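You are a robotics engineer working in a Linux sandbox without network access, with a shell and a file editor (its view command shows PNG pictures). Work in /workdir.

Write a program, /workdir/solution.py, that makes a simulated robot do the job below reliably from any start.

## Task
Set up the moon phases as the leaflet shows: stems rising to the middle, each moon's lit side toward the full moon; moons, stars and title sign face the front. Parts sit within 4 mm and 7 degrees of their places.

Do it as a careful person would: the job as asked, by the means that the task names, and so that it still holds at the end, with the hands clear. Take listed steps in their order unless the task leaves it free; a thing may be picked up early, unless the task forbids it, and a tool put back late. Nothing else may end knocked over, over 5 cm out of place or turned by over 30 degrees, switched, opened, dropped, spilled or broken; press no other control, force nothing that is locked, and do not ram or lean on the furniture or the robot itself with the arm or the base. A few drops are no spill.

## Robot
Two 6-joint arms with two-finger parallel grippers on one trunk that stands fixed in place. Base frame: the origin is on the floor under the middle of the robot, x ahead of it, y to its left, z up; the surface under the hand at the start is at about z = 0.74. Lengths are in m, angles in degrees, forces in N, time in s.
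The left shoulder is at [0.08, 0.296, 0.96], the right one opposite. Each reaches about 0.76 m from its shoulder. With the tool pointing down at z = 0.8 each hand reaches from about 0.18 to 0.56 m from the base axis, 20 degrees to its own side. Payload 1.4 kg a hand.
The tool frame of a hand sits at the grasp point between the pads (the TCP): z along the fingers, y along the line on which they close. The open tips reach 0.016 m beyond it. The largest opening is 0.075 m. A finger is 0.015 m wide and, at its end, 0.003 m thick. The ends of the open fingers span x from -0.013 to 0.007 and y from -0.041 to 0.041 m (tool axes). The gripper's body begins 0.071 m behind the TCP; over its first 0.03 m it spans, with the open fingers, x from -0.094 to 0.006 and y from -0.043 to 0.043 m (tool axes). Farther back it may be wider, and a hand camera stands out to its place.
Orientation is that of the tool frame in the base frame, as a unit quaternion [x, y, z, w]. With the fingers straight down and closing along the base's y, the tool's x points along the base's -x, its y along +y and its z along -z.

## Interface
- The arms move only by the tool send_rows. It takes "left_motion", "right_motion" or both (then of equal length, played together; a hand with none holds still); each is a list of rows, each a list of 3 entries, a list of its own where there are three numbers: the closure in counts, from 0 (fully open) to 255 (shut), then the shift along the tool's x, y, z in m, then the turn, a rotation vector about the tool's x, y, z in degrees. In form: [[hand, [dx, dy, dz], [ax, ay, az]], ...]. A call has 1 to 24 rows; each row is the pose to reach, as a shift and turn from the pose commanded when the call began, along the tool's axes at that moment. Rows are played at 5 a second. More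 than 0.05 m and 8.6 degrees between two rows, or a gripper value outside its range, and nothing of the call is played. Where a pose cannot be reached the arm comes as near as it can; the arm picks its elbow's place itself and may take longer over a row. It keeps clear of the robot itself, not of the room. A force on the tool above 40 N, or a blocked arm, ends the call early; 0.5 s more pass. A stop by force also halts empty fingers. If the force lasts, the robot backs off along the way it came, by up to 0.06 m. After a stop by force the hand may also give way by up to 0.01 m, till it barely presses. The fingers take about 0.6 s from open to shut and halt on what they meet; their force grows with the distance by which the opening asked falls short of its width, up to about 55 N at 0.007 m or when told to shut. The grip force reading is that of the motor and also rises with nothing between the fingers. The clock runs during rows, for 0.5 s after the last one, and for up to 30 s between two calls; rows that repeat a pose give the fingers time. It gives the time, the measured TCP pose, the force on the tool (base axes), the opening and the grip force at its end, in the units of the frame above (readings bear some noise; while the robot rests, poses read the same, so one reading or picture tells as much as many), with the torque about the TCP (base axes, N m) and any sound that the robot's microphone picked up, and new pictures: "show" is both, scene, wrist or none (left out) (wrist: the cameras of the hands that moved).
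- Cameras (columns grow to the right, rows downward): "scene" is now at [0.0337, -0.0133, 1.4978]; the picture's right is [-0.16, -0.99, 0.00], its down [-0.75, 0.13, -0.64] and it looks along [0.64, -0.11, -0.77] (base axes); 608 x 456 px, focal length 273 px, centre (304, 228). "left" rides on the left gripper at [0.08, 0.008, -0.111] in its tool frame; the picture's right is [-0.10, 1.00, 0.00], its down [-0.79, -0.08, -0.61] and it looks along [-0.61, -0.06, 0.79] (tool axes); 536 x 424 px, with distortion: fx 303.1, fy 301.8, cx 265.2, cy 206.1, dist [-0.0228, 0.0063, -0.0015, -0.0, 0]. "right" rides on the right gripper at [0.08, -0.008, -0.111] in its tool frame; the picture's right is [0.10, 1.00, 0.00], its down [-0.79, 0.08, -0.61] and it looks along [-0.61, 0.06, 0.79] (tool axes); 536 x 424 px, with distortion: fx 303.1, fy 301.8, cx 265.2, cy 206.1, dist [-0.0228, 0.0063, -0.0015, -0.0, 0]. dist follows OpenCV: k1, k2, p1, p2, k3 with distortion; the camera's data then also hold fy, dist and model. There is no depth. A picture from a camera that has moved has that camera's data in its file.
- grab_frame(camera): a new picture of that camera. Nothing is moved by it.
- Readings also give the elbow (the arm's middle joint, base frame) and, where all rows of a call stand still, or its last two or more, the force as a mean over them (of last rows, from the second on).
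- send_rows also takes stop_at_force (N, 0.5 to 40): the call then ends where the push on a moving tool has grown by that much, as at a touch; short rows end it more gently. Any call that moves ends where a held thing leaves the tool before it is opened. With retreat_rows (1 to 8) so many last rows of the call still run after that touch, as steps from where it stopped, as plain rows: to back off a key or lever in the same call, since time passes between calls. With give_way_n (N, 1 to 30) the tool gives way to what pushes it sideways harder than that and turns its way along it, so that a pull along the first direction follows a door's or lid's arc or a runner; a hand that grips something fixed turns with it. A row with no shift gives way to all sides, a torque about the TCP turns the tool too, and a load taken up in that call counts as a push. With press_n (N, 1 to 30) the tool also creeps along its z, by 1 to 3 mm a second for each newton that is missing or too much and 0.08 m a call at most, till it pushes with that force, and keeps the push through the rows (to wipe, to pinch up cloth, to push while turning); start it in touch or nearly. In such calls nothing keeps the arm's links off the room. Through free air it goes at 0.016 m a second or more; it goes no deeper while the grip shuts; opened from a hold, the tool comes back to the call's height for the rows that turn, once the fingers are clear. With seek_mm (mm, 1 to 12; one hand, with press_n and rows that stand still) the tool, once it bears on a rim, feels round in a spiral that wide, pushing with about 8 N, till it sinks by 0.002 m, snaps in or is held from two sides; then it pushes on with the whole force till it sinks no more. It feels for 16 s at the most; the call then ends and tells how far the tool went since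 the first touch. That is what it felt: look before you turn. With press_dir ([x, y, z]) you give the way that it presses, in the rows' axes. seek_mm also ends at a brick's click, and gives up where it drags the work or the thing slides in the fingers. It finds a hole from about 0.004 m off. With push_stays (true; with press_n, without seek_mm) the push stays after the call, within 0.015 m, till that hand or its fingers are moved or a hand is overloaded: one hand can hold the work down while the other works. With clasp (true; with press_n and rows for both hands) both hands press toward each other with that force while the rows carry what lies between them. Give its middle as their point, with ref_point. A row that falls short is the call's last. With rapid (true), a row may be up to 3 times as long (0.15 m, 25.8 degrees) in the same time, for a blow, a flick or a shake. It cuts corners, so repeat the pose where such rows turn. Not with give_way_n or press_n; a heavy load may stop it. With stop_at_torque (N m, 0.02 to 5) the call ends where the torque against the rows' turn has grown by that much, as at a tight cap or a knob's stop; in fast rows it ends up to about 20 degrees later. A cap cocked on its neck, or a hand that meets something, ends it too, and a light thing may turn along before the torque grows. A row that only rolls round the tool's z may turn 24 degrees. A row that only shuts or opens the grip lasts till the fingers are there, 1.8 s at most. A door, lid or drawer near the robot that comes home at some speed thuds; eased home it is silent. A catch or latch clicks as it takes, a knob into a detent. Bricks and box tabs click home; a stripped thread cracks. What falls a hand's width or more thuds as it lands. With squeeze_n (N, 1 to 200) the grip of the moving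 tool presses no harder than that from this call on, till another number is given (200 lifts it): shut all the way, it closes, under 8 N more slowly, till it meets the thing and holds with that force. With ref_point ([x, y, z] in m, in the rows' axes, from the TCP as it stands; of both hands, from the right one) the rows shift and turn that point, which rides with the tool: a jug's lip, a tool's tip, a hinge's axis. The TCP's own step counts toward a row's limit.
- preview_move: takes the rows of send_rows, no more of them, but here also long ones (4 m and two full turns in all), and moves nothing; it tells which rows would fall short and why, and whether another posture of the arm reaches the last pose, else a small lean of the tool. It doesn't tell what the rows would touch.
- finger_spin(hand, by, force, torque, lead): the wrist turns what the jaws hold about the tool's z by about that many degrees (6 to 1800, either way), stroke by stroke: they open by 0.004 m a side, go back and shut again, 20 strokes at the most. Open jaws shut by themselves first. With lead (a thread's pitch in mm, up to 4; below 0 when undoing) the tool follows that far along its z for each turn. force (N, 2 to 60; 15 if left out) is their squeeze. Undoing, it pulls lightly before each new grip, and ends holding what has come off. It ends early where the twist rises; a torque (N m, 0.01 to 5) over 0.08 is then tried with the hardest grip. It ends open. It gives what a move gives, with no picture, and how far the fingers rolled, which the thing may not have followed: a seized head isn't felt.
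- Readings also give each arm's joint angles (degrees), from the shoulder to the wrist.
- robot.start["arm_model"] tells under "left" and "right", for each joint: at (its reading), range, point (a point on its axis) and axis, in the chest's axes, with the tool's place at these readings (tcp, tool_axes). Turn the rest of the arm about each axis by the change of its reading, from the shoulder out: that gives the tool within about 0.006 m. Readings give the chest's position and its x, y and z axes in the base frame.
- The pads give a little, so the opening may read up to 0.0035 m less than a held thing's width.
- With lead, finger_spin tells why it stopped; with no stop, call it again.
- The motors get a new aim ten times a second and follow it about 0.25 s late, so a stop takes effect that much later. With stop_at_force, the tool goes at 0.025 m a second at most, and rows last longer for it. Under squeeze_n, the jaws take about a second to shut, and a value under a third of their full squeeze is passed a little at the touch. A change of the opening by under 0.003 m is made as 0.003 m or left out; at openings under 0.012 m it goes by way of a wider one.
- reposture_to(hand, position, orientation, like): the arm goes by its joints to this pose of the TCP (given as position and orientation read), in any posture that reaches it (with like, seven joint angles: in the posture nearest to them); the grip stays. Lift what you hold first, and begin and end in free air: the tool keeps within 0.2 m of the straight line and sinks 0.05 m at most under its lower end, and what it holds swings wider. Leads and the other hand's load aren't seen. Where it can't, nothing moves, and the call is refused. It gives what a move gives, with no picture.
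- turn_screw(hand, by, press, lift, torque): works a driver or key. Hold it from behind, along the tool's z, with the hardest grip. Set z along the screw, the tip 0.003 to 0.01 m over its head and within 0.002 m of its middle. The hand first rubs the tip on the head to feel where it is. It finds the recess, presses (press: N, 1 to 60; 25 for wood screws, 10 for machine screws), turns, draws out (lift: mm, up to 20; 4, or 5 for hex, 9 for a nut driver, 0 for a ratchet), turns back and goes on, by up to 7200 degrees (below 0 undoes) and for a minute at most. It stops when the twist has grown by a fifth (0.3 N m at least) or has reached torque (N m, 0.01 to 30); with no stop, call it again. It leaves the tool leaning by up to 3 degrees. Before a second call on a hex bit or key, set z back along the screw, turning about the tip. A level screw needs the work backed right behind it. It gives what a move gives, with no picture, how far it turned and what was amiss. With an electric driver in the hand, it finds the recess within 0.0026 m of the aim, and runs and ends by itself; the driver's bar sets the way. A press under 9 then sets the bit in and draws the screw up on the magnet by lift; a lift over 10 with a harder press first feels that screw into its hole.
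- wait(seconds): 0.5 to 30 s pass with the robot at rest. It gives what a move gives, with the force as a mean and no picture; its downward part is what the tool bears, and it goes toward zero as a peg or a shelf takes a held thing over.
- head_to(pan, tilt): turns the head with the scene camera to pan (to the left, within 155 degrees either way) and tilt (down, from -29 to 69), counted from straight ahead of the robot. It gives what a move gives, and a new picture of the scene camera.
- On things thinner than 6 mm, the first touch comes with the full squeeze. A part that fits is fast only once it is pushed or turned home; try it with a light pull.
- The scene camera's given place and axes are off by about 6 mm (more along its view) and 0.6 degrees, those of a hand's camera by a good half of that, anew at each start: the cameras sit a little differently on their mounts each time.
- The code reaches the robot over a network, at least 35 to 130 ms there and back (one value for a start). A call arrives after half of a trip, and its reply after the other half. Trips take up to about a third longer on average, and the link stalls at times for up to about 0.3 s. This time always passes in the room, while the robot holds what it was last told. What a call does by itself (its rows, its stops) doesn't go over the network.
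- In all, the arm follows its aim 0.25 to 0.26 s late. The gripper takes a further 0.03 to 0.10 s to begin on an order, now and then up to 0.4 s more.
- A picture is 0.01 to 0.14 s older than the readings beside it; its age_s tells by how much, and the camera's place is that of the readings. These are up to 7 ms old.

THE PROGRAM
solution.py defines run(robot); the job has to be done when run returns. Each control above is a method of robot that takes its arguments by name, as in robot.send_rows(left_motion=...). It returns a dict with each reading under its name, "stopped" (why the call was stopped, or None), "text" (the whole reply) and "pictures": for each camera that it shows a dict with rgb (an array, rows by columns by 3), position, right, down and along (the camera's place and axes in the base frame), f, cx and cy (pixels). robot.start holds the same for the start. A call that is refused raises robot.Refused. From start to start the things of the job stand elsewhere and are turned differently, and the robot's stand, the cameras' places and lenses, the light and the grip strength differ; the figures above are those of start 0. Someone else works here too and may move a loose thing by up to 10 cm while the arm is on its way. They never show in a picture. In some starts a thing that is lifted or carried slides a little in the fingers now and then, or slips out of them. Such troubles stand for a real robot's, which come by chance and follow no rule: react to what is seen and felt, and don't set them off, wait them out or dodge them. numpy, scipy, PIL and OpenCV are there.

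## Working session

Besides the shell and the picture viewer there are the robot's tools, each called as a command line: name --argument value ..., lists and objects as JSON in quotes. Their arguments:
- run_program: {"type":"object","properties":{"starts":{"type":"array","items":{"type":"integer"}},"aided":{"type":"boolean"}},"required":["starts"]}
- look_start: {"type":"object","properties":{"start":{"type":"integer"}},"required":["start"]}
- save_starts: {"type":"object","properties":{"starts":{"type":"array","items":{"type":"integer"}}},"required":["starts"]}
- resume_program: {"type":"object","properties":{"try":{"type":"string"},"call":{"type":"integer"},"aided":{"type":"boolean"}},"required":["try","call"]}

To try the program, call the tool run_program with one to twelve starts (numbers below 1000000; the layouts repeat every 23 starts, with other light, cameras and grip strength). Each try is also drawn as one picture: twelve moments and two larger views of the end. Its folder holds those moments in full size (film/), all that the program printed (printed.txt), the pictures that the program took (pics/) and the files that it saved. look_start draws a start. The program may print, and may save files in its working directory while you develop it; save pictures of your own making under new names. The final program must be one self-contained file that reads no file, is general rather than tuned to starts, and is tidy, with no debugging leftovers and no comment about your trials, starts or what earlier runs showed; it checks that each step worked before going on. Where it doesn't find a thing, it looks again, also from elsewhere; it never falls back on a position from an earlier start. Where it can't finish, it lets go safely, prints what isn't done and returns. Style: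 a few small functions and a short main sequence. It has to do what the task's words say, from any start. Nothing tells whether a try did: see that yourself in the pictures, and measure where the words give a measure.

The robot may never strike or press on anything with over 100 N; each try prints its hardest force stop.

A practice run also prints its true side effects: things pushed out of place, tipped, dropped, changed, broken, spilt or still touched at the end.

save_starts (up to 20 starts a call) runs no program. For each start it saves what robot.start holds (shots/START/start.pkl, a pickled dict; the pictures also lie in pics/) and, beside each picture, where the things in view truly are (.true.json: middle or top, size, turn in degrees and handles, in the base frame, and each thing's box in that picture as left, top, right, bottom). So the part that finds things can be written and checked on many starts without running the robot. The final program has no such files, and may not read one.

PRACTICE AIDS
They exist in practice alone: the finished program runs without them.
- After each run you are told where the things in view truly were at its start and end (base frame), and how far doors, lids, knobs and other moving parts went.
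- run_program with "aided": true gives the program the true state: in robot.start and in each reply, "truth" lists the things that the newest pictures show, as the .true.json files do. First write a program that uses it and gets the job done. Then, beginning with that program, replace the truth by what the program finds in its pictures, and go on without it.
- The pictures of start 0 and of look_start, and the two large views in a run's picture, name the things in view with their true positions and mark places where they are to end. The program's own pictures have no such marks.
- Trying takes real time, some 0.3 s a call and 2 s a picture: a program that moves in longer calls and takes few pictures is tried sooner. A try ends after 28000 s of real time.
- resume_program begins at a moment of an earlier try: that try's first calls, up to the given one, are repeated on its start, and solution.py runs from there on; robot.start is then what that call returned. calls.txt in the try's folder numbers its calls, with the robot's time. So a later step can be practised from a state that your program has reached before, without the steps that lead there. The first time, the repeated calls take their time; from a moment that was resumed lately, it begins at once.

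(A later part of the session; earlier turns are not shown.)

View /workdir/v/a.png

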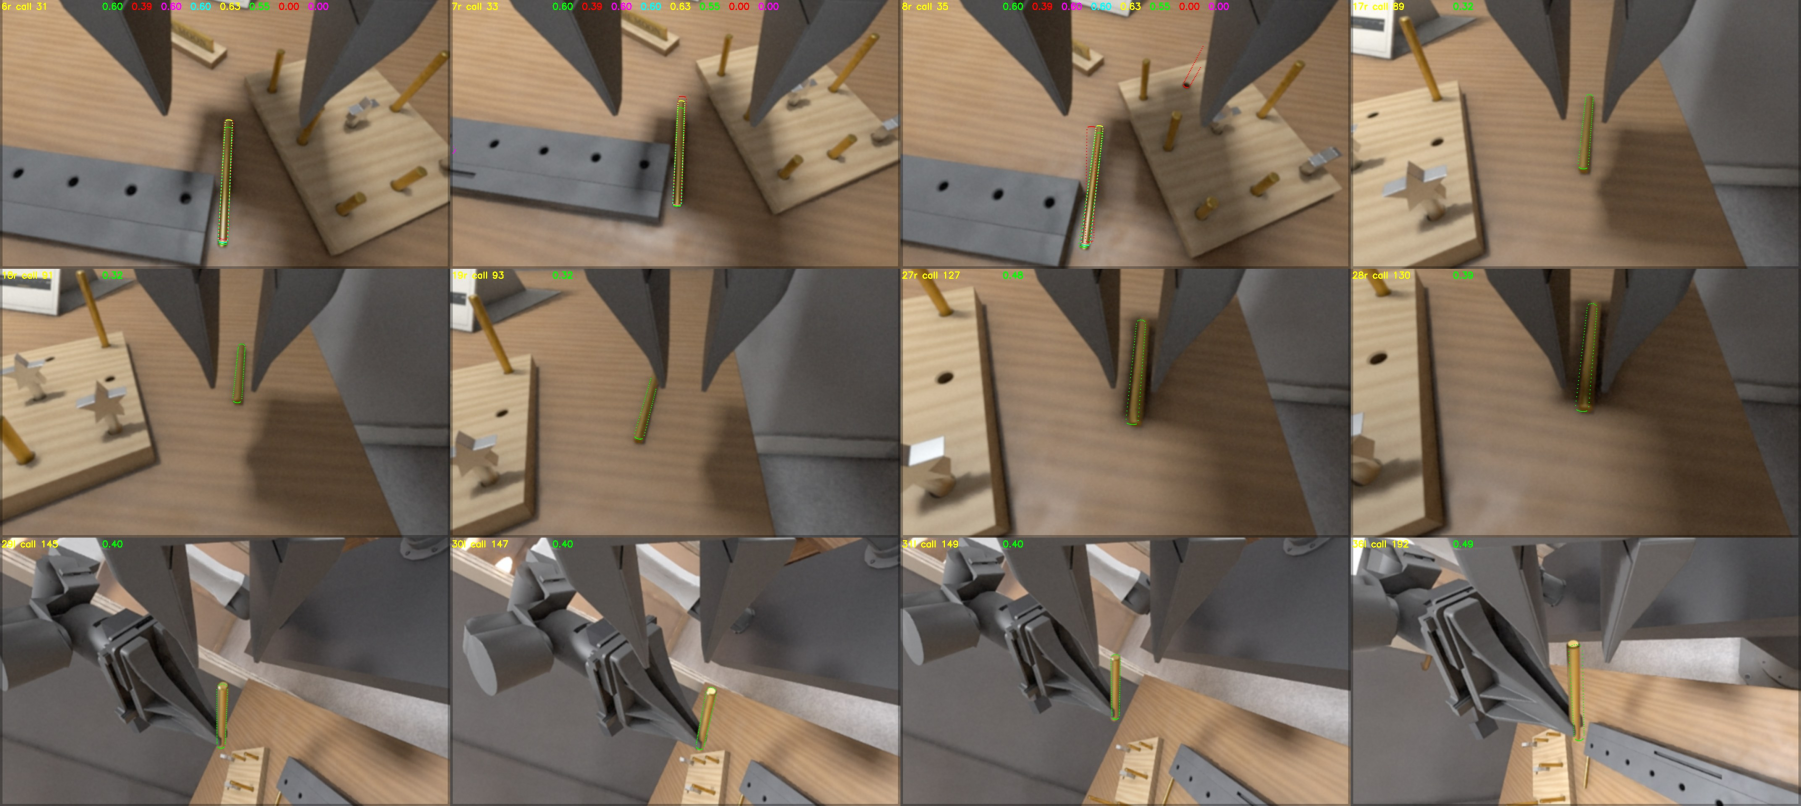

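```bash
cd /workdir && ls src dev && wc -l src/*.py && cat src/a_geom.py src/b_vision.py
```

```text
dev:
__pycache__
b1.py
b2.py
b3.py
base.py
data.py
dry.py
dryall.sh
dv.py
ed.py
fing.py
hooks.py
k2.py
kin.py
lg.sh
lib.py
mont.py
res.sh
rh.py
rp.py
sol_resume_moons.py
sol_sign.py
sol_sign2.py
sol_whole.py
t1.py
t10.py
t11.py
t12.py
t13.py
t14.py
t15.py
t16.py
t17.py
t18.py
t19.py
t2.py
t20.py
t21.py
t3.py
t4.py
t5.py
t6.py
t7.py
t8.py
t9.py
top.py
truth.py
vis.py
vw.py

src:
a_geom.py
b_vision.py
c_things.py
d_survey.py
d_tmoons.py
e_arm.py
f_plan.py
f_route.py
g_steps.py
h_loose.py
i_job.py
  208 src/a_geom.py
  254 src/b_vision.py
  212 src/c_things.py
   94 src/d_survey.py
   86 src/d_tmoons.py
  232 src/e_arm.py
  100 src/f_plan.py
   70 src/f_route.py
  311 src/g_steps.py
  203 src/h_loose.py
  147 src/i_job.py
 1917 total
"""Sets up the moon-phase display: stems, moons, stars and title sign, in the order of the leaflet.

The head camera gives a map of the table. The hand cameras give exact poses by fitting edge models of the
things to their pictures. Every grip and every insertion is looked at, corrected and checked.
Poses are 4x4 matrices; a part's origin is its foot, z runs up, x along its width and -y to its front.
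"""
import itertools
from contextlib import suppress

import cv2
import numpy as np
from numpy.linalg import inv, norm
from scipy.optimize import linear_sum_assignment
from scipy.sparse import coo_matrix
from scipy.sparse.csgraph import dijkstra
from scipy.spatial import ConvexHull
from scipy.spatial.distance import cdist
from scipy.spatial.transform import Rotation

TABLE = 0.74
OPEN = 0.075
SPARE = 0.008


class Setback(Exception):
    """A step did not work out; the caller may look again and retry."""


class Blocked(Setback):
    """There is no room for a step as things stand; it may be tried again after others."""


class Missing(Setback):
    """A part is not where it was believed to be."""

    def __init__(self, part):
        super().__init__(f"the {part.name} is not where it was")
        self.part = part


# ---------------------------------------------------------------- poses

def shift(x=0.0, y=0.0, z=0.0):
    T = np.eye(4)
    T[:3, 3] = x, y, z
    return T


def turn(axis, degrees):
    i, j = {"x": (1, 2), "y": (2, 0), "z": (0, 1)}[axis]
    c, s = np.cos(np.radians(degrees)), np.sin(np.radians(degrees))
    T = np.eye(4)
    T[i, i], T[i, j], T[j, i], T[j, j] = c, -s, s, c
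    return T


def pose(rotation, position):
    T = shift(*position)
    T[:3, :3] = rotation.as_matrix()
    return T


def upright(x, y, z, yaw):
    return shift(x, y, z) @ turn("z", yaw)


def hand(yaw, tilt):
    """Fingers down, then tilted forward, away from the camera, toward the heading yaw."""
    return turn("z", yaw) @ turn("y", 180 - tilt)


def put(T, points):
    return np.asarray(points) @ T[:3, :3].T + T[:3, 3]


def nudge(step):
    T = shift(*step[:3])
    T[:3, :3] = cv2.Rodrigues(np.array(step[3:], float))[0]
    return T


def between(A, B):
    """Shift and rotation vector that lead from A to B, in the axes of A."""
    D = inv(A) @ B
    return np.r_[D[:3, 3], Rotation.from_matrix(D[:3, :3]).as_rotvec()]


def yaw_of(T):
    return np.degrees(np.arctan2(T[1, 0], T[0, 0]))


def lean_of(T):
    return np.degrees(np.arccos(np.clip(T[2, 2], -1, 1)))


def wrap(degrees, period=360):
    return (degrees + period / 2) % period - period / 2


def lattice(*axes):
    return np.stack(np.meshgrid(*axes, indexing="ij"), -1).reshape(-1, len(axes))


def span(low, high, step):
    return np.linspace(low, high, int(np.ceil(abs(high - low) / step - 1e-6)) + 1)


# ---------------------------------------------------------------- arm and gripper

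JOINT_LOW = np.array([-145, -88, 14, -88, -88, -118])
JOINT_HIGH = np.array([145, 118, 165, 88, 88, 118])
WAY_LOW = np.array([-99, -35, 18, -84, -84, -114])


def link_poses(side, q):
    """Forward kinematics: upper arm, forearm, wrist and tool; side is 1 for the left arm and -1 for the right one."""
    upper = shift(0.06, 0.3 * side, 0.96) @ turn("z", q[0]) @ shift(0.02) @ turn("y", q[1])
    fore = upper @ shift(z=0.264) @ turn("y", q[2])
    wrist = fore @ shift(-0.06, 0, 0.245) @ turn("y", q[3])
    return upper, fore, wrist, wrist @ shift(z=0.074) @ turn("x", q[4]) @ turn("z", q[5]) @ shift(0.044, 0, 0.1662)


def tool_pose(side, q):
    return link_poses(side, q)[3]


def joints(side, T):
    """Inverse kinematics, elbow up, for one pose or a stack of them."""
    R = T[..., :3, :3]
    wrist = T[..., :3, 3] - R @ [0.044, 0, 0.1662] - [0.06, 0.3 * side, 0.96]
    heading = np.arctan2(wrist[..., 1], wrist[..., 0])
    c, s, z = np.cos(heading), np.sin(heading), R[..., 2]
    pitch = np.arctan2(z[..., 0] * c + z[..., 1] * s, z[..., 2]) % (2 * np.pi)
    swing = np.arcsin(np.clip(z[..., 0] * s - z[..., 1] * c, -1, 1))
    axis = np.stack([np.cos(pitch) * c, np.cos(pitch) * s, -np.sin(pitch)], -1)
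    roll = np.arctan2(-(R[..., 1] * axis).sum(-1), (R[..., 0] * axis).sum(-1))
    out = np.hypot(wrist[..., 0], wrist[..., 1]) - 0.02 - 0.074 * np.sin(pitch)
    high = wrist[..., 2] - 0.074 * np.cos(pitch)
    upper, fore = 0.264, np.hypot(0.245, 0.06)
    bend = np.arccos(np.clip((out ** 2 + high ** 2 - upper ** 2 - fore ** 2) / (2 * upper * fore), -1, 1))
    shoulder = np.arctan2(out, high) - np.arctan2(fore * np.sin(bend), upper + fore * np.cos(bend))
    elbow = bend + np.arctan2(0.06, 0.245)
    return np.degrees(np.stack([heading, shoulder, elbow, pitch - shoulder - elbow, swing, roll], -1))


def ease(side, T):
    """Degrees to the nearest joint limit; the stretched elbow counts as a wide limit."""
    q = joints(side, T)
    return np.minimum(np.minimum(q - JOINT_LOW, JOINT_HIGH - q).min(-1), (q[..., 2] - 30) / 2)


def prism(outline):
    """Corners of a finger piece, from (x, z, thickness) in mm."""
    return np.array([(x, y, z) for x, z, thick in outline for y in (0, thick)]) / 1000


FINGER = [prism([(7, 16, 3), (-4, 16, 3), (-33, -16, 8), (7, -16, 8)]),
          prism([(7, -16, 8), (-33, -16, 8), (-56, -40, 14), (7, -55, 25), (7, -71, 25), (-56, -71, 25)]),
          prism([(-56, -40, 14), (-94, -56, 14), (-94, -71, 14), (-56, -71, 25)])]
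FINGER_OUTLINE = np.array([[(-6, -0.3, 13), (-36, 1.3, -19)], [(7, 2.4, 13), (7, 7.2, -14)],
                           [(7, 9.4, -19), (7, 19.9, -44)], [(7, 0.6, 13.1), (7, 2, 13.1)]]) / 1000
BODY = [lattice((-0.094, 0.006), (-0.043, 0.043), (-0.101, -0.071)),
        lattice((-0.094, 0.006), (-0.05, 0.05), (-0.26, -0.101)),
        lattice((0.064, 0.106), (-0.024, 0.024), (-0.14, -0.1)),
        lattice((0.0, 0.08), (-0.02, 0.02), (-0.15, -0.115))]


def faces_of(corners):
    return np.unique(ConvexHull(corners).equations.round(6), axis=0)


FINGER_FACES, BODY_FACES = [faces_of(piece) for piece in FINGER], [faces_of(piece) for piece in BODY]
BODY_POINTS = np.vstack([lattice(*[span(a, b, 0.025) for a, b in zip(piece[0], piece[-1])]) for piece in BODY])


LINK_BALLS = [np.array([(0, 0, z, 0.048) for z in span(0.06, 0.264, 0.035)]),
              np.array([(-0.06, 0, z, 0.042) for z in span(0, 0.245, 0.03)] + [(-0.03, 0, 0.01, 0.055)]),
              np.array([(x, 0, z, 0.042) for x, z in ((0, 0.04), (0, 0.074), (-0.04, 0.074), (-0.07, 0.074), (-0.04, 0.035))]),
              np.c_[BODY_POINTS, np.zeros(len(BODY_POINTS))]]


def arm_gap(one, other):
    """The distance between two arms, each given by its side and its tool's pose, leaving out hand to hand."""
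    balls = [[np.c_[put(M, link[:, :3]), link[:, 3]] for M, link in zip(link_poses(side, joints(side, T)), LINK_BALLS)]
             for side, T in (one, other)]
    pairs = [(np.vstack(a[:3]), np.vstack(b)) for a, b in (balls, balls[::-1])]
    return min((cdist(a[:, :3], b[:, :3]) - a[:, 3:] - b[:, 3]).min() for a, b in pairs)


def finger_corners(gap):
    return [(piece + [0, gap / 2, 0]) * [1, sign, 1] for piece in FINGER for sign in (1, -1)]


def clearance(T, gap, cloud, load=None):
    """Distance from the gripper at T, and from the corners of its load, to the table and to a point cloud."""
    corners = np.vstack(finger_corners(gap) + BODY + ([] if load is None else [load]))
    room = min(put(T, corners)[:, 2].min() - TABLE, 0.05)
    P = put(inv(T), cloud)
    P = P[((P > corners.min(0) - 0.05) & (P < corners.max(0) + 0.05)).all(1)]
    if not len(P):
        return room
    folded = np.c_[P[:, 0], abs(P[:, 1]) - gap / 2, P[:, 2]]
    for points, solids in ((folded, FINGER_FACES), (P, BODY_FACES)):
        for faces in solids:
            room = min(room, (points @ faces[:, :3].T + faces[:, 3]).max(1).min())
    if load is not None:
        room = min(room, norm(P[:, None] - load[None], axis=2).min())
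    return room


# ---------------------------------------------------------------- pictures and edge models

class Shot:
    """A picture with its camera's pose. free marks the pixels that nothing known hides, likely those where edges count."""

    def __init__(self, picture):
        axes = np.c_[picture["right"], picture["down"], picture["along"]]
        self.camera = pose(Rotation.from_matrix(axes), picture["position"])
        self.focal = np.array([picture["f"], picture.get("fy", picture["f"])])
        self.centre = np.array([picture["cx"], picture["cy"]])
        self.lens = picture.get("dist", np.zeros(5))
        self.rgb = cv2.GaussianBlur(picture["rgb"].astype(np.float32), (0, 0), 0.7)
        self.free = np.pad(np.ones(np.array(self.rgb.shape[:2]) - 6, np.uint8), 3)
        self.likely = np.ones(self.free.shape, np.float32)

    def changed(self, **changes):
        other = object.__new__(Shot)
        other.__dict__.update(self.__dict__, **changes)
        return other

    def pixels(self, T, points):
        X = put(inv(self.camera) @ T, points)
        u = X[..., :2] / np.maximum(X[..., 2:], 0.01)
        x, y, r = u[..., :1], u[..., 1:], np.minimum((u * u).sum(-1, keepdims=True), 4)
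        k1, k2, p1, p2 = self.lens[:4]
        skew = np.concatenate([2 * p1 * x * y + p2 * (r + 2 * x * x), p1 * (r + 2 * y * y) + 2 * p2 * x * y], -1)
        return np.clip((u * (1 + k1 * r + k2 * r * r) + skew) * self.focal + self.centre, -5000, 5000)

    def eye(self, T):
        return (inv(T) @ self.camera)[:3, 3]

    def without(self, T, solids):
        """The same picture with the outlines of convex solids hidden."""
        other = self.changed(free=self.free.copy())
        for solid in solids:
            if put(inv(self.camera) @ T, solid)[:, 2].min() < 0.005:
                continue
            outline = cv2.convexHull(self.pixels(T, solid).round().astype(np.int32))
            cv2.fillConvexPoly(other.free, outline, 0)
            cv2.polylines(other.free, [outline], True, 0, 6)
        return other


def sample(image, pixels):
    rows = pixels.astype(np.float32).reshape(len(pixels), -1, 2)
    return cv2.remap(image, rows, None, cv2.INTER_LINEAR).reshape(pixels.shape[:-1] + image.shape[2:])


def tones(rgb):
    """Lightness and two colour ratios that do not change with shade: green to red and blue to green."""
    log = np.log(rgb + 8)
    return np.stack([log.mean(-1), log[..., 1] - log[..., 0], log[..., 2] - log[..., 1]], -1)


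def line(a, b, step=0.003):
    """Edge points, each a position and a direction."""
    a, b = np.array(a, float), np.array(b, float)
    count = max(2, round(norm(b - a) / step))
    return np.c_[a + np.outer((np.arange(count) + 0.5) / count, b - a), np.tile((b - a) / norm(b - a), (count, 1))]


def arc(centre, radius, degrees, u=(1, 0, 0), v=(0, 1, 0)):
    c, s = np.cos(np.radians(degrees))[:, None], np.sin(np.radians(degrees))[:, None]
    return np.c_[centre + radius * (c * u + s * v), c * v - s * u]


def hole(x, y, z, radius):
    return arc(np.array([x, y, z]), radius, np.arange(0, 360, 30))


def box(eye, size, step=0.005):
    """The visible edges of a box that stands on z = 0, but for the foot of a face that is seen edge on."""
    x, y, z = size[0] / 2, size[1] / 2, size[2]
    corners, ahead = [(-x, -y), (x, -y), (x, y), (-x, y)], [-y - eye[1], eye[0] - x, eye[1] - y, -x - eye[0]]
    edges = []
    for i in range(4):
        a, b = corners[i], corners[(i + 1) % 4]
        spacing = step * (norm(np.subtract(a, b)) / 0.15) ** 0.5
        foot = line([*a, 0], [*b, 0], spacing)
        apart = z * ahead[i] / np.hypot(ahead[i], eye[2]) / norm(foot[:, :3] - eye, axis=1)
        edges += [line([*a, z], [*b, z], spacing), foot[apart > 0.015]]
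        if max(ahead[i], ahead[i - 1]) > 0:
            edges.append(line([*a, 0], [*a, z], step))
    return np.vstack(edges)


def rod(eye, radius, low, high, foot=False, top=False, step=0.003):
    """The outline of a cylinder round z."""
    near = np.r_[eye[:2], 0] / norm(eye[:2])
    across, k = np.cross([0, 0, 1], near), min(radius / norm(eye[:2]), 1)
    sides = [radius * (k * near + sign * np.sqrt(1 - k * k) * across) for sign in (1, -1)]
    edges = [line(side + [0, 0, low], side + [0, 0, high], step) for side in sides]
    if foot:
        edges.append(arc(np.array([0, 0, low]), radius, span(-50, 50, 10), near * np.sign(eye[2] - low), across))
    if top:
        edges.append(arc(np.array([0, 0, high]), radius, span(-50, 50, 20), near * np.sign(high - eye[2]), across))
    return np.vstack(edges)


def moved(T, edges):
    return np.c_[put(T, edges[:, :3]), edges[:, 3:] @ T[:3, :3].T]


def in_sight(points, eye, solids):
    """Which points have no solid, given as its pose and its faces, in their line of sight."""
    keep = np.ones(len(points), bool)
    for T, faces in solids:
        normals = faces[:, :3] @ T[:3, :3].T
        start = normals @ (eye - T[:3, 3]) + faces[:, 3]
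        rate = (points - eye) @ normals.T + 1e-12
        cross = -start / rate
        keep &= np.where(rate < 0, cross, 0).max(1) > np.where(rate > 0, cross, 1).min(1).clip(max=0.995)
    return keep


def unhidden(edges, eye, solids):
    keep = in_sight(edges[:, :3], eye, solids)
    return edges[keep] if keep.any() else edges[:1]


def edge_pixels(shot, T, edges):
    at = shot.pixels(T, edges[:, :3])
    along = shot.pixels(T, edges[:, :3] + 1e-4 * edges[:, 3:]) - at
    along /= norm(along, axis=1, keepdims=True) + 1e-12
    return at, along, np.c_[-along[:, 1], along[:, 0]]


def find_edges(shot, T, edges, reach):
    """For each model point the picture's edge next to it: its pixel, normal and weight, and what is in view."""
    at, along, across = edge_pixels(shot, T, edges)
    offsets = span(-reach - 1.5, reach + 1.5, 0.5)
    strip = at[:, None] + offsets[:, None] * across[:, None]
    profile = sum(sample(shot.rgb, strip + k * along[:, None]) for k in (-1.2, 0, 1.2)) / 3
    slope = norm((profile[:, 4:] - profile[:, :-4]) / (profile.mean(1, keepdims=True) + 12), axis=2) / 2
    offsets, middle = offsets[3:-3], slope[:, 1:-1]
    peaks = (middle >= slope[:, :-2]) & (middle > slope[:, 2:]) & (sample(shot.likely, strip[:, 3:-3]) > 0.5)
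    merit = peaks * np.minimum(middle, 0.25) * np.exp(-(offsets / reach) ** 2)
    rows, best = np.arange(len(edges)), merit.argmax(1)
    a, b, c = (slope[rows, best + k] for k in range(3))
    offset = offsets[best] + np.clip(0.25 * (a - c) / np.minimum(a - 2 * b + c, -1e-9), -0.5, 0.5)
    in_view = sample(shot.free, at[:, None])[:, 0] > 0
    weight = in_view * (merit.max(1) > 0) * np.clip((b - 0.025) / 0.06, 0, 1)
    return at + offset[:, None] * across, across, weight, in_view


def adjust(terms, spread, x, expected=0, reaches=(8, 5, 3, 2, 2)):
    """Refines shifts and turns x, off by about spread (m and degrees), till edge models lie on their pictures.

    A term is a picture, a model and the model's pose as a function of x. Also gives, for each term, how many
    of its points lie on edges and how many are in view.
    """
    stiffness = np.diag(2 / (spread * np.resize(np.repeat([1, np.pi / 180], 3), len(x))) ** 2)
    for reach in reaches:
        edges = [model(shot.eye(placed(x))) for shot, model, placed in terms]
        found = [find_edges(shot, placed(x), e, reach) for (shot, _, placed), e in zip(terms, edges)]
        weight = np.concatenate([f[2] for f in found])

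        def misses(y):
            return [((shot.pixels(placed(y), e[:, :3]) - f[0]) * f[1]).sum(1)
                    for (shot, _, placed), e, f in zip(terms, edges, found)]
        miss = np.concatenate(misses(x))
        J = np.stack([np.concatenate(misses(x + step)) - miss for step in np.eye(len(x)) * 1e-5], 1) / 1e-5
        for _ in range(4):
            w = weight / (1 + (miss / (0.4 * reach)) ** 2) ** 2
            step = -np.linalg.solve(J.T @ (J * w[:, None]) + stiffness, J.T @ (w * miss) + stiffness @ (x - expected))
            x, miss = x + step, miss + J @ step
    return x, np.array([((f[2] * (abs(miss) < 1)).sum(), f[3].sum()) for f, miss in zip(found, misses(x))])


def share(tally):
    return tally[..., 0] / np.maximum(tally[..., 1], 16)


def fit(views, model, T, spread, reaches=(8, 5, 3, 2, 2), start=None):
    """Refines the pose T of a model in some pictures; also gives the share of it that lies on edges."""
    terms = [(shot, model, lambda x: T @ nudge(x)) for shot in views]
    x, tally = adjust(terms, spread, between(T, T if start is None else start), 0, reaches)
    return T @ nudge(x), share(tally.sum(0))


def edge_maps(shot):
    """For eight directions, how much each pixel speaks for or against an edge."""
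    log = np.log(cv2.GaussianBlur(shot.rgb, (0, 0), 1.0) + 12)
    gx, gy = cv2.Sobel(log, -1, 1, 0) / 8, cv2.Sobel(log, -1, 0, 1) / 8
    maps = np.stack([norm(gx * np.cos(a) + gy * np.sin(a), axis=2) for a in np.arange(8, dtype=np.float32) * np.pi / 8])
    maps = np.clip(maps - 0.7 * np.roll(maps, 4, 0), 0, 0.07) / 0.07 * shot.likely - 0.3
    return np.stack([cv2.dilate(m, np.ones((3, 3))) for m in maps]) * shot.free


def edge_cells(shot, T, edges):
    """Where edge points fall in the edge maps: direction, row and column."""
    at, _, across = edge_pixels(shot, T, edges)
    return np.c_[(np.arctan2(across[:, 1], across[:, 0]) * 8 / np.pi).round() % 8, at[:, ::-1].round()].astype(int)


def votes(shot, edges, poses):
    """How well the edges lie on the picture's in each of many poses."""
    maps = edge_maps(shot)
    cells = edge_cells(shot, np.eye(4), np.vstack([moved(T, edges) for T in poses])).clip(0, np.array(maps.shape) - 1)
    return maps[tuple(cells.T)].reshape(len(poses), -1).sum(1)


def slider(shot, reach):
    """A function that gives the votes for edges in a pose, for every shift in the picture of up to reach pixels."""
    maps, size = np.pad(edge_maps(shot), [(0, 0)] + [(2 * reach, 2 * reach)] * 2), 2 * reach + 1

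    def slid(T, edges):
        cells, total = edge_cells(shot, T, edges) + [0, reach, reach], np.zeros((size, size), np.float32)
        inside = ((cells >= 0) & (cells < np.array(maps.shape) - [0, 2 * reach, 2 * reach])).all(1)
        for k, v, u in cells[inside]:
            total += maps[k, v:v + size, u:u + size]
        return total, inside
    return slid


def sweep(shot, model, T, reach, turns=(0,), zooms=(1,)):
    """Slides the model over the picture, up to reach pixels; gives the best pose for each turn and zoom."""
    slid, edges, results = slider(shot, reach), model(shot.eye(T)), []
    for angle, zoom in itertools.product(turns, zooms):
        M = turn("z", angle) @ inv(shot.camera) @ T
        M[:3, 3] /= zoom
        total, inside = slid(shot.camera @ M, edges)
        if inside.any():
            slide = np.array(np.unravel_index(total.argmax(), total.shape))[::-1] - reach
            M[:2, 3] += slide / shot.focal * np.median(put(M, edges[inside, :3])[:, 2])
            results.append((total.max(), shot.camera @ M))
    return [M for _, M in sorted(results, key=lambda r: -r[0])]


def hunt(views, model, centre, attitudes, shifts):
    """Tries a model about a centre in each attitude with all shifts; gives the best pose for each, the best first."""
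    offsets = [(shot.pixels(shift(*centre), shifts) - shot.pixels(np.eye(4), centre)).round().astype(int) for shot in views]
    reach, results = min(abs(np.array(offsets)).max(), 110), []
    sliders = [slider(shot, reach) for shot in views]
    cells = [(offset.clip(-reach, reach) + reach) @ [1, 2 * reach + 1] for offset in offsets]
    for attitude in attitudes:
        T, total = shift(*centre) @ attitude, 0
        for shot, slid, cell in zip(views, sliders, cells):
            eye = shot.eye(T)
            edges = model(eye)
            broadside = norm(np.cross(edges[:, 3:], eye / norm(eye)), axis=1)
            total += slid(T, edges[np.diff(np.cumsum(broadside).round(), prepend=0) > 0])[0].take(cell)
        results.append((total.max(), shift(*shifts[total.argmax()]) @ T))
    return [T for _, T in sorted(results, key=lambda r: -r[0])]


def search(shot, model, T, spread, reach, turns=(0,), zooms=(1,)):
    """The best of the fits that start from a sweep's best results, and from either side of the best of these."""
    def merit(result):
        return result[1] - 0.002 * norm(between(T, result[0])[:3] / spread[:3]) ** 2
    best = max([fit([shot], model, T, spread, start=M) for M in [T] + sweep(shot, model, T, reach, turns, zooms)[:4]], key=merit)
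    return max([best] + [fit([shot], model, T, spread, (5, 3, 2, 2), best[0] @ shift(x)) for x in (-0.008, 0.008)], key=merit)
```

```bash
cd /workdir && cat src/c_things.py src/d_survey.py src/d_tmoons.py
```

```text
# ---------------------------------------------------------------- the things of the kit

class Thing:
    """Something that stands on the table, rests on another thing or rides in a hand."""
    lean = 0

    def __init__(self, name):
        self.name, self.on, self.local, self.stem = name, None, None, None
        self.passing, self.last_seen, self.seats = False, None, []

    def lose(self):
        self.last_seen, self.on, self.local, self.passing = self.pose, None, None, False

    @property
    def pose(self):
        return self.local if self.on is None else self.on.pose @ self.local

    @property
    def known(self):
        return self.local is not None and getattr(self.on, "known", True)


class Board(Thing):
    """The stand, a rack or the slotted block; marks are the edges of its holes and slots."""

    def __init__(self, name, size, marks=()):
        super().__init__(name)
        self.size, self.marks = size, list(marks)
        self.points = lattice(*[span(-s / 2, s / 2, 0.008) for s in size[:2]], size[2:])

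    def edges(self, eye):
        return np.vstack([box(eye, self.size)] + self.marks)


def cylinder(radius, low, high):
    return np.vstack([hole(0, 0, z, radius)[:, :3] for z in (low, high)])


def grips(width, heights, yaws, tilts, offsets=(0,)):
    """Ways to hold a part 10 mm behind the fingertips: the tool's pose in the part's frame, and the width."""
    return [(shift(x, 0, z) @ hand(yaw, tilt) @ shift(z=-0.006), width)
            for x, z, yaw, tilt in itertools.product(offsets, heights, yaws, tilts)]


def passing_grips(width, heights, yaws, depth, frame=np.eye(4)):
    """Ways to take a lying part at one end with the very fingertips, only to pass it to the other hand."""
    tilts = [side * tilt for side in (1, -1) for tilt in range(60, 121, 10)]
    return [(frame @ T @ shift(z=depth - 0.01), width) for T, _ in grips(width, heights, yaws, tilts)]


class Stem(Thing):
    period, depth, play = 0, 0.018, [0.0003, 0.0003, 0.0003, 2, 2, 0.01]

    def __init__(self, length):
        super().__init__(f"{length * 1000:.0f} mm stem")
        self.length, self.middle = length, length / 2
        self.points = lattice((-0.003, 0.003), (-0.003, 0.003), span(0, length, 0.005))
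        self.solids = [cylinder(0.004, 0, length)]
        self.cores = [faces_of(cylinder(0.0032, 0.001, length - 0.001))]
        heights = [z for z in (length - 0.012, length - 0.028, length - 0.044) if z > 0.035]
        self.grips = grips(0.008, heights, [0], range(15, 61, 5))
        self.passing_grips = passing_grips(0.008, np.arange(0.009, length / 2 - 0.012, 0.016), range(0, 360, 10), 0.004)

    def edges(self, eye, low=0.0):
        if isinstance(self.on, Arm) and not self.passing:
            return rod(eye, 0.004, low, max(low + 0.004, inv(self.local)[2, 3] - 0.012), foot=low == 0, step=0.002)
        return rod(eye, 0.004, low, self.length, foot=low == 0, top=True)


class Star(Thing):
    period, depth, middle, play = 180, 0.018, 0.040, [0.0003, 0.0003, 0.0003, 2, 2, 5]

    def __init__(self):
        super().__init__("star")
        angles, radii = np.radians(90 + 36 * np.arange(10)), np.tile([0.0158, 0.007], 5)
        self.outline = np.c_[radii * np.cos(angles), np.zeros(10), self.middle + radii * np.sin(angles)]
        self.solids = [np.vstack([self.outline + [0, y, 0] for y in (-0.004, 0.004)]),
                       cylinder(0.004, 0, 0.03)]
        self.cores = [faces_of(np.vstack([self.outline[np.array([1, 3, 5, 7, 9, tip])] * 0.9 + [0, y, self.middle / 10]
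                                          for y in (-0.0035, 0.0035)])) for tip in range(0, 10, 2)]
        self.cores.append(faces_of(cylinder(0.0032, 0.001, 0.03)))
        self.points = np.vstack([self.solids[0], lattice((-0.003, 0.003), (-0.003, 0.003), span(0, 0.03, 0.005))])
        self.grips = (grips(0.008, [self.middle + 0.002, self.middle + 0.007], (0, 180), range(0, 56, 5))
                      + grips(0.030, [self.middle + 0.005], (90, -90), range(15, 56, 5)))
        self.passing_grips = passing_grips(0.008, [0.008], range(0, 360, 10), 0.004)

    def edges(self, eye, low=0.0):
        near = np.array([0, 0.004 * np.sign(eye[1]), 0])
        edges = [rod(eye, 0.004, low, 0.029, foot=low == 0)]
        after = np.roll(self.outline, -1, 0)
        facing = (np.cross([0, 1, 0], after - self.outline) * (eye - after)).sum(1) > 0
        for i, (a, b) in enumerate(zip(self.outline, after)):
            edges.append(line(a + near, b + near, 0.002))
            if facing[i]:
                edges.append(line(a - near, b - near, 0.002))
            if facing[i] or facing[i - 1]:
                edges.append(line(a - near, a + near, 0.0015))
        edges = np.vstack(edges)
        on_pin = (abs(edges[:, 0]) < 0.004) & (abs(edges[:, 2] - 0.0325) < 0.003)
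        return unhidden(edges[~on_pin], eye, [(np.eye(4), faces) for faces in self.cores])


class Moon(Thing):
    """terminator is where the lit part begins, in radii along x: -1 for the full moon."""
    depth, middle, radius, play = 0.0125, 0.037, 0.022, [0.0015, 0.0015, 0.0003, 1.5, 2, 5]

    def __init__(self, name, terminator):
        super().__init__(name)
        self.terminator, self.period = terminator, 180 if terminator == -1 else 360
        rim = self.rim(np.arange(0, 360, 15), 0)[:, :3]
        self.solids = [np.vstack([rim + [0, y, 0] for y in (-0.0045, 0.0045)]),
                       cylinder(0.007, 0, 0.016)]
        self.cores = [faces_of(np.vstack([self.rim(np.arange(0, 360, 20), y, 0.0212)[:, :3] for y in (-0.0026, 0.0026)])),
                      faces_of(cylinder(0.0062, 0.0005, 0.016))]
        inner = lattice(span(-0.012, 0.012, 0.008), (-0.0045, 0.0045), self.middle + span(-0.012, 0.012, 0.008))
        self.points = np.vstack(self.solids + [inner])
        self.grips = (grips(0.009, [self.middle + 0.01, self.middle + 0.017], (0, 180), range(0, 56, 5))
                      + grips(0.044, [self.middle], (90, -90), range(15, 56, 5)))
        self.passing_grips = passing_grips(0.014, [0.006], range(0, 360, 10), 0.007)

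    def rim(self, degrees, y, radius=radius):
        return arc(np.array([0, y, self.middle]), radius, degrees, v=(0, 0, 1))

    def edges(self, eye, low=0.0):
        near, angles = np.sign(eye[1]), np.arange(-68, 249, 8)
        outward = np.c_[np.cos(np.radians(angles)), np.zeros(len(angles)), np.sin(np.radians(angles))]
        facing = outward @ (eye - [0, 0, self.middle]) > self.radius
        lit = (outward[:, 0] > 0) | (self.terminator == -1)
        edges = [rod(eye, 0.007, 0, 0.012, foot=True, step=0.002), self.rim(angles[facing], -0.003 * near),
                 self.rim(angles[facing == lit], 0.003 * near), self.rim(angles[lit & ~facing], 0.0045 * near, 0.0215)]
        if self.terminator > -1 and abs(eye[1]) > 0.15 * norm(eye):
            edges.append(self.rim(span(-60, 60, 10), 0.0045 * near, 0.0215) * [self.terminator, 1, 1, self.terminator, 1, 1])
        return unhidden(np.vstack(edges), eye, [(np.eye(4), faces) for faces in self.cores])


class Sign(Thing):
    """It goes in leaning to the front, so that the gripper's body clears the moons."""
    lean = 12
    period, depth, middle, size, play = 360, 0.008, 0.014, (0.1, 0.004, 0.028), [0.001, 0.0005, 0.0003, 3, 0.2, 0.5]

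    def __init__(self):
        super().__init__("title sign")
        self.points = lattice(span(-0.05, 0.05, 0.005), (-0.002, 0.002), (0, 0.014, 0.028))
        self.solids = [lattice((-0.05, 0.05), (-0.002, 0.002), (0, 0.028))]
        self.cores = [faces_of(lattice((-0.049, 0.049), (-0.0015, 0.0015), (0.001, 0.027)))]
        self.grips = grips(0.004, [0.027], (0, 180), range(0, 31, 5), (-0.02, 0, 0.02))
        self.passing_grips = passing_grips(0.028, (-0.04, 0.04), (90, -90), 0.002, shift(z=0.014) @ turn("y", 90))

    def edges(self, eye, low=0.0):
        edges = box(eye, self.size, 0.003)
        return edges[edges[:, 2] >= low]


HOLE_Y, SLOT_Y, STAND_TOP = 0.010, -0.021, 0.026
STEMS = [(0.116, 0, (0, 1)), (0.094, 0.05, (1, 0)), (0.094, -0.05, (1, 1)), (0.072, 0.1, (-1, 0)),
         (0.072, -0.1, (-1, 1)), (0.05, 0.15, (0, -1)), (0.05, -0.15, (-1, -1))]
STARS = [(-0.195, (0, 0)), (0.195, (1, -1))]
MOONS = [("full moon", -1), ("gibbous moon", -0.5), ("half moon", 0), ("crescent moon", 0.5)]
# The robot's own plate and shoulders, and the room's door beside the table.
FIXTURES = [lattice((0.11, 0.135, 0.16), span(-0.42, 0.42, 0.015), (0.8, 0.85, 0.9)),
            lattice((0.11, 0.14), span(-0.15, 0.15, 0.015), (0.93, 0.96)),
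            *[hole(0.06, y, z, 0.07)[:, :3] for y in (-0.3, 0.3) for z in span(0.92, 1.1, 0.03)],
            lattice(span(0.0, 0.24, 0.03), [-0.53], span(0.75, 1.3, 0.03))]


class Kit:
    """All things and where they are believed to be. A part's place is its goal in the stand's frame."""

    def __init__(self):
        slot = [line((-0.0505, SLOT_Y + y, STAND_TOP), (0.0505, SLOT_Y + y, STAND_TOP), 0.005) for y in (-0.0023, 0.0023)]
        slot += [line((x, SLOT_Y - 0.001, STAND_TOP), (x, SLOT_Y + 0.001, STAND_TOP), 0.0004) for x in (-0.0505, 0.0505)]
        holes = [hole(x, HOLE_Y, STAND_TOP - 0.0015, 0.0043) for x in [s[1] for s in STEMS] + [s[0] for s in STARS]]
        self.stand = Board("stand", (0.43, 0.064, STAND_TOP), slot + holes)
        self.stem_rack = Board("stem rack", (0.15, 0.185, 0.018), [
            hole(x, y - 0.0025, 0.0172, 0.0046) for x, y in lattice((-0.055, 0, 0.055), (-0.065, 0, 0.065))])
        self.moon_rack = Board("moon rack", (0.15, 0.22, 0.014))
        self.block = Board("slotted block", (0.12, 0.032, 0.014))
        self.leaflet = Thing("leaflet")
        self.boards = [self.stand, self.stem_rack, self.moon_rack, self.block]
        self.stems, self.stars, self.moons, self.sign = [], [], [], Sign()
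        for length, x, cell in STEMS:
            self.stems.append(self.racked(Stem(length), x, cell))
            moon = Moon(*MOONS[round(abs(x) / 0.05)])
            moon.stem = self.stems[-1]
            moon.place = moon.stem.place @ upright(0, 0, length - Moon.depth, 180 * (x > 0))
            self.moons.append(moon)
        self.stars = [self.racked(Star(), x, cell) for x, cell in STARS]
        self.sign.on, self.sign.local = self.block, shift(z=0.006)
        self.sign.place = shift(0, SLOT_Y, STAND_TOP - Sign.depth)
        self.parts = self.stems + self.moons + self.stars + [self.sign]

    def racked(self, part, x, cell):
        part.on, part.local = self.stem_rack, shift(0.055 * cell[0], 0.065 * cell[1] - 0.0025, 0.004)
        part.place = shift(x, HOLE_Y, STAND_TOP - part.depth)
        return part

    def model(self, board):
        """Edge model of a board with the parts that are on it."""
        parts = [p for p in self.parts if p.on is board]
        cores = [(p.local, faces) for p in parts for faces in p.cores]

        def edges(eye):
            found = [moved(p.local, p.edges(put(inv(p.local), eye), board.size[2] - p.local[2, 3] + 0.002)) for p in parts]
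            return unhidden(np.vstack([board.edges(eye)] + found), eye, cores)
        return edges

    def cloud(self, *skip):
        """Points on all that a hand must keep clear of."""
        things = [t for t in self.boards + self.parts + [self.leaflet] if t not in skip and t.known]
        return np.vstack([put(t.pose, t.points) for t in things] + FIXTURES)


# ---------------------------------------------------------------- map of the table

CELL = 0.0025
MAP_X, MAP_Y = np.arange(0.15, 0.9, CELL), np.arange(-0.7, 0.7, CELL)


def table_map(shot, height):
    """The picture as seen from straight above: its tones, less those of the bare table."""
    spots = lattice(MAP_X, MAP_Y, [TABLE + height]).reshape(len(MAP_X), len(MAP_Y), 3)
    pixels = shot.pixels(np.eye(4), spots)
    tone = tones(sample(shot.rgb, pixels))
    middle = (abs(spots[..., 0] - 0.42) < 0.22) & (abs(spots[..., 1]) < 0.4)
    return (tone - np.median(tone[middle], 0)) * sample(shot.free, pixels)[..., None]


def rectangle(likeness, size, border=0.0125):
    """The place and yaw at which a rectangle stands out best from its border, and by how much."""
    inner = np.round(np.array(size[:2]) / CELL / 2).astype(int) * 2 + 1
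    outer, best = inner + 2 * round(border / CELL), (-1, None)
    middle = np.array(likeness.shape[::-1]) / 2
    for yaw in range(-180, 0, 3):
        warp = cv2.getRotationMatrix2D(tuple(middle), -yaw, 1) + [[0, 0, 300 - middle[0]], [0, 0, 300 - middle[1]]]
        turned = cv2.warpAffine(likeness.astype(np.float32), warp, (600, 600))
        inside, whole = (cv2.boxFilter(turned, -1, tuple(box_size[::-1]), normalize=False) for box_size in (inner, outer))
        score = inside / inner.prod() - (whole - inside) / (outer.prod() - inner.prod())
        _, top, _, at = cv2.minMaxLoc(score.astype(np.float32))
        if top > best[0]:
            column, row = cv2.invertAffineTransform(warp) @ [*at, 1]
            best = top, upright(MAP_X[0] + row * CELL, MAP_Y[0] + column * CELL, TABLE, yaw)
    return best


def footprint(T, size, margin=0.0):
    local = put(inv(T), lattice(MAP_X, MAP_Y, [TABLE]))[:, :2]
    return (abs(local) < np.array(size[:2]) / 2 + margin).all(1).reshape(len(MAP_X), len(MAP_Y))


def find_leaflet(kit, tone):
    """The leaflet is the large white patch; its lower edge stands on the table and it leans back from there."""
    paper = ((tone[..., 0] > 0.05) & (tone[..., 1] > 0.17) & (tone[..., 2] > 0.2)).astype(np.uint8)
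    paper[:, abs(MAP_Y) > 0.45] = 0
    count, labels, stats, _ = cv2.connectedComponentsWithStats(paper)
    if count < 2 or stats[1:, cv2.CC_STAT_AREA].max() < 1500:
        return np.zeros(paper.shape, bool)
    rows, columns = np.nonzero(labels == 1 + stats[1:, cv2.CC_STAT_AREA].argmax())
    hull = cv2.convexHull(np.c_[columns, rows].astype(np.int32))
    corners = cv2.approxPolyDP(hull, 4, True)[:, 0]
    corners = np.c_[MAP_X[corners[:, 1]], MAP_Y[corners[:, 0]]]
    sides = [(a, b) for a, b in zip(corners, np.roll(corners, -1, 0)) if abs(a - b)[1] > max(0.2, abs(a - b)[0])]
    a, b = sorted(min(sides, key=lambda s: s[0][0] + s[1][0]), key=lambda p: -p[1])
    kit.leaflet.local = upright(*(a + b) / 2, TABLE, np.degrees(np.arctan2(*(b - a)[::-1])))
    kit.leaflet.points = put(turn("x", -20), lattice(span(-0.215, 0.215, 0.012), [0], span(0, 0.29, 0.012)))
    return cv2.dilate(cv2.fillConvexPoly(np.zeros_like(paper), hull, 1), np.ones((5, 5))) > 0


def level(T):
    return upright(T[0, 3], T[1, 3], TABLE, yaw_of(T))


def settle_board(kit, shot, board, T):
    """Fits a board both ways round; a board seen before keeps its way."""
    ways = [T, T @ turn("z", 180)]
    if board.local is not None:
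        ways = [min(ways, key=lambda M: abs(wrap(yaw_of(M) - yaw_of(board.local))))]
    elif board in (kit.block, kit.moon_rack):
        ways = [T]
    fits = [fit([shot], kit.model(board), M, [0.01, 0.01, 0.002, 0.3, 0.3, 3], (3, 2, 2)) for M in ways]
    T, quality = max(fits, key=lambda f: f[1])
    board.local = level(T)


def map_table(kit, shot):
    """Finds the leaflet and the boards in a picture of the head camera; gives those that it misses."""
    missing, taken = [], find_leaflet(kit, table_map(shot, 0))
    tone = table_map(shot, 0.016)
    light, grey, blue = tone.transpose(2, 0, 1)
    slate = np.clip((grey - 0.12) / 0.12, 0, 1) * (light < 0.2)
    brass = np.clip(-blue / 0.15, 0, 1) * (grey > 0)
    wood = np.maximum(np.clip((grey - 0.6 * np.maximum(blue, 0)) / 0.08, 0, 1) * (blue < 0.17), brass)
    wood *= ~cv2.dilate(cv2.morphologyEx((slate > 0.9).astype(np.uint8), cv2.MORPH_OPEN, np.ones((15, 15))),
                        np.ones((5, 5))).astype(bool)
    filled = cv2.morphologyEx(wood, cv2.MORPH_CLOSE, np.ones((13, 13))) / 2 + wood / 2
    left = np.clip(0.5 + MAP_Y / 0.2, 0.3, 1)
    for board, likeness in ((kit.stand, slate), (kit.moon_rack, filled * left), (kit.stem_rack, wood), (kit.block, wood)):
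        score, T = rectangle(likeness * ~taken, board.size)
        board.score = score
        if score < 0.3:
            missing.append(board)
            continue
        settle_board(kit, shot, board, T)
        taken |= footprint(board.local, board.size, 0.008)
    return missing


# ---------------------------------------------------------------- telling the moons apart

def board_tone(shot, board):
    pixels = shot.pixels(board.pose, board.points)[:, None]
    return np.median(tones(sample(shot.rgb, pixels))[sample(shot.free, pixels) > 0], 0)


def colour_maps(shot, wood):
    """How much each pixel looks like navy (-1 to 1) and like brass (0 to 1), judged against a board's tone."""
    tone = tones(shot.rgb) - wood
    blue = tone[..., 1] + tone[..., 2]
    navy, brass = np.clip((blue - tone[..., 0] / 4 - 0.32) / 0.08, -1, 1), np.clip((-blue - 0.3) / 0.2, 0, 1)
    return np.dstack([navy, brass]).astype(np.float32) * shot.free[..., None]


def moon_skin():
    """Evenly spread points on a moon's rim and faces: position, normal, and x in parts of the half chord."""
    outward = arc(np.zeros(3), 1, np.arange(-20, 201, 10), v=(0, 0, 1))[:, :3]
    rim = [np.c_[Moon.radius * outward + [0, y, 0], outward, -np.ones(len(outward)) * 2] for y in (-0.0015, 0.0015)]
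    disc = lattice(span(-0.0195, 0.0195, 0.003), [0], span(-0.018, 0.018, 0.004))
    disc = disc[norm(disc, axis=1) < 0.0205]
    chord = disc[:, 0] / np.sqrt(Moon.radius ** 2 - disc[:, 2] ** 2)
    faces = [np.c_[disc + [0, 0.004 * s, 0], np.tile([0, s, 0], (len(disc), 1)), chord] for s in (1, -1)]
    return np.vstack(rim + faces) + [0, 0, Moon.middle, 0, 0, 0, 0]


SKIN = moon_skin()


def navy_votes(views, maps, spots, yaw, skin, others=()):
    """For moons at the spots, how much navy the pictures show at each point of the skin."""
    votes, turned = 0, moved(turn("z", yaw), skin[:, :6])
    points = spots[:, None] + turned[:, :3]
    for shot, image in zip(views, maps):
        sight = shot.camera[:3, 3] - points
        weight = np.clip((sight * turned[:, 3:]).sum(2) / norm(sight, axis=2), 0, 1)
        weight *= in_sight(points.mean(0), shot.camera[:3, 3], others)
        votes += weight * sample(image[..., 0], shot.pixels(np.eye(4), points))
    return votes


def moon_spots(views, maps, spots, count):
    """The poses, among the spots and all yaws, at which rims and sockets of standing moons are seen best."""
    socket = spots[:, None] + lattice([0], [0], (0.001, 0.005, 0.009))
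    brass = sum(sample(image[..., 1], shot.pixels(np.eye(4), socket)).mean(1) for shot, image in zip(views, maps))
    likely = np.argsort(-brass)[:1200]
    spots, yaws, rim = spots[likely], np.arange(0, 180, 12), SKIN[SKIN[:, 6] < -1][::2]
    scores = np.array([4 * navy_votes(views, maps, spots, yaw, rim).mean(1) + brass[likely] for yaw in yaws])
    found = []
    for _ in range(count):
        k, i = np.unravel_index(scores.argmax(), scores.shape)
        found.append(upright(*spots[i], yaws[k]))
        scores[:, norm(spots - spots[i], axis=1) < 0.024] = -9
    return found


def phase_fits(views, maps, T, others, moons):
    """For each of the moons, the pose near T in which its dark part explains the most navy, and how much."""
    spots, yaws = T[:3, 3] + lattice(*[span(-0.006, 0.006, 0.002)] * 2, [0]), np.arange(0, 360, 10)
    votes = np.array([navy_votes(views, maps, spots, yaw, SKIN, others) for yaw in yaws])
    fits = []
    for moon in moons:
        scores = votes @ (SKIN[:, 6] < moon.terminator)
        k, i = np.unravel_index(scores.argmax(), scores.shape)
        fits.append((scores[k, i], upright(*spots[i], yaws[k])))
    return fits


def name_moons(kit, moons, views):
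    """Finds the moons that stand on their rack and tells each one's phase and lit side."""
    rack = kit.moon_rack
    maps = [colour_maps(shot, board_tone(shot, rack)) for shot in views]
    spots = put(rack.pose, lattice(span(-0.075, 0.075, 0.0025), span(-0.11, 0.11, 0.0025), rack.size[2:]))
    poses = moon_spots(views, maps, spots, len(moons))
    cores = [(T, moons[0].cores[0]) for T in poses]
    fits = [phase_fits(views, maps, T, cores[:j] + cores[j + 1:], moons) for j, T in enumerate(poses)]
    merit = np.array([[score - abs(wrap(yaw_of(T) - yaw_of(kit.stand.pose @ moon.place))) / 1000
                       for moon, (score, T) in zip(moons, row)] for row in fits])
    for j, i in zip(*linear_sum_assignment(-merit)):
        moon, T = moons[i], fits[j][i][1]
        others = [(inv(T) @ M, faces) for M, faces in cores[:j] + cores[j + 1:]]
        seen, quality = fit(views, lambda eye: unhidden(moon.edges(eye), eye, others), T,
                            [0.003, 0.003, 0.001, 0.3, 0.3, 8], (5, 3, 2, 2))
        moon.on, moon.local = rack, inv(rack.pose) @ upright(*seen[:2, 3], T[2, 3], yaw_of(seen))
```

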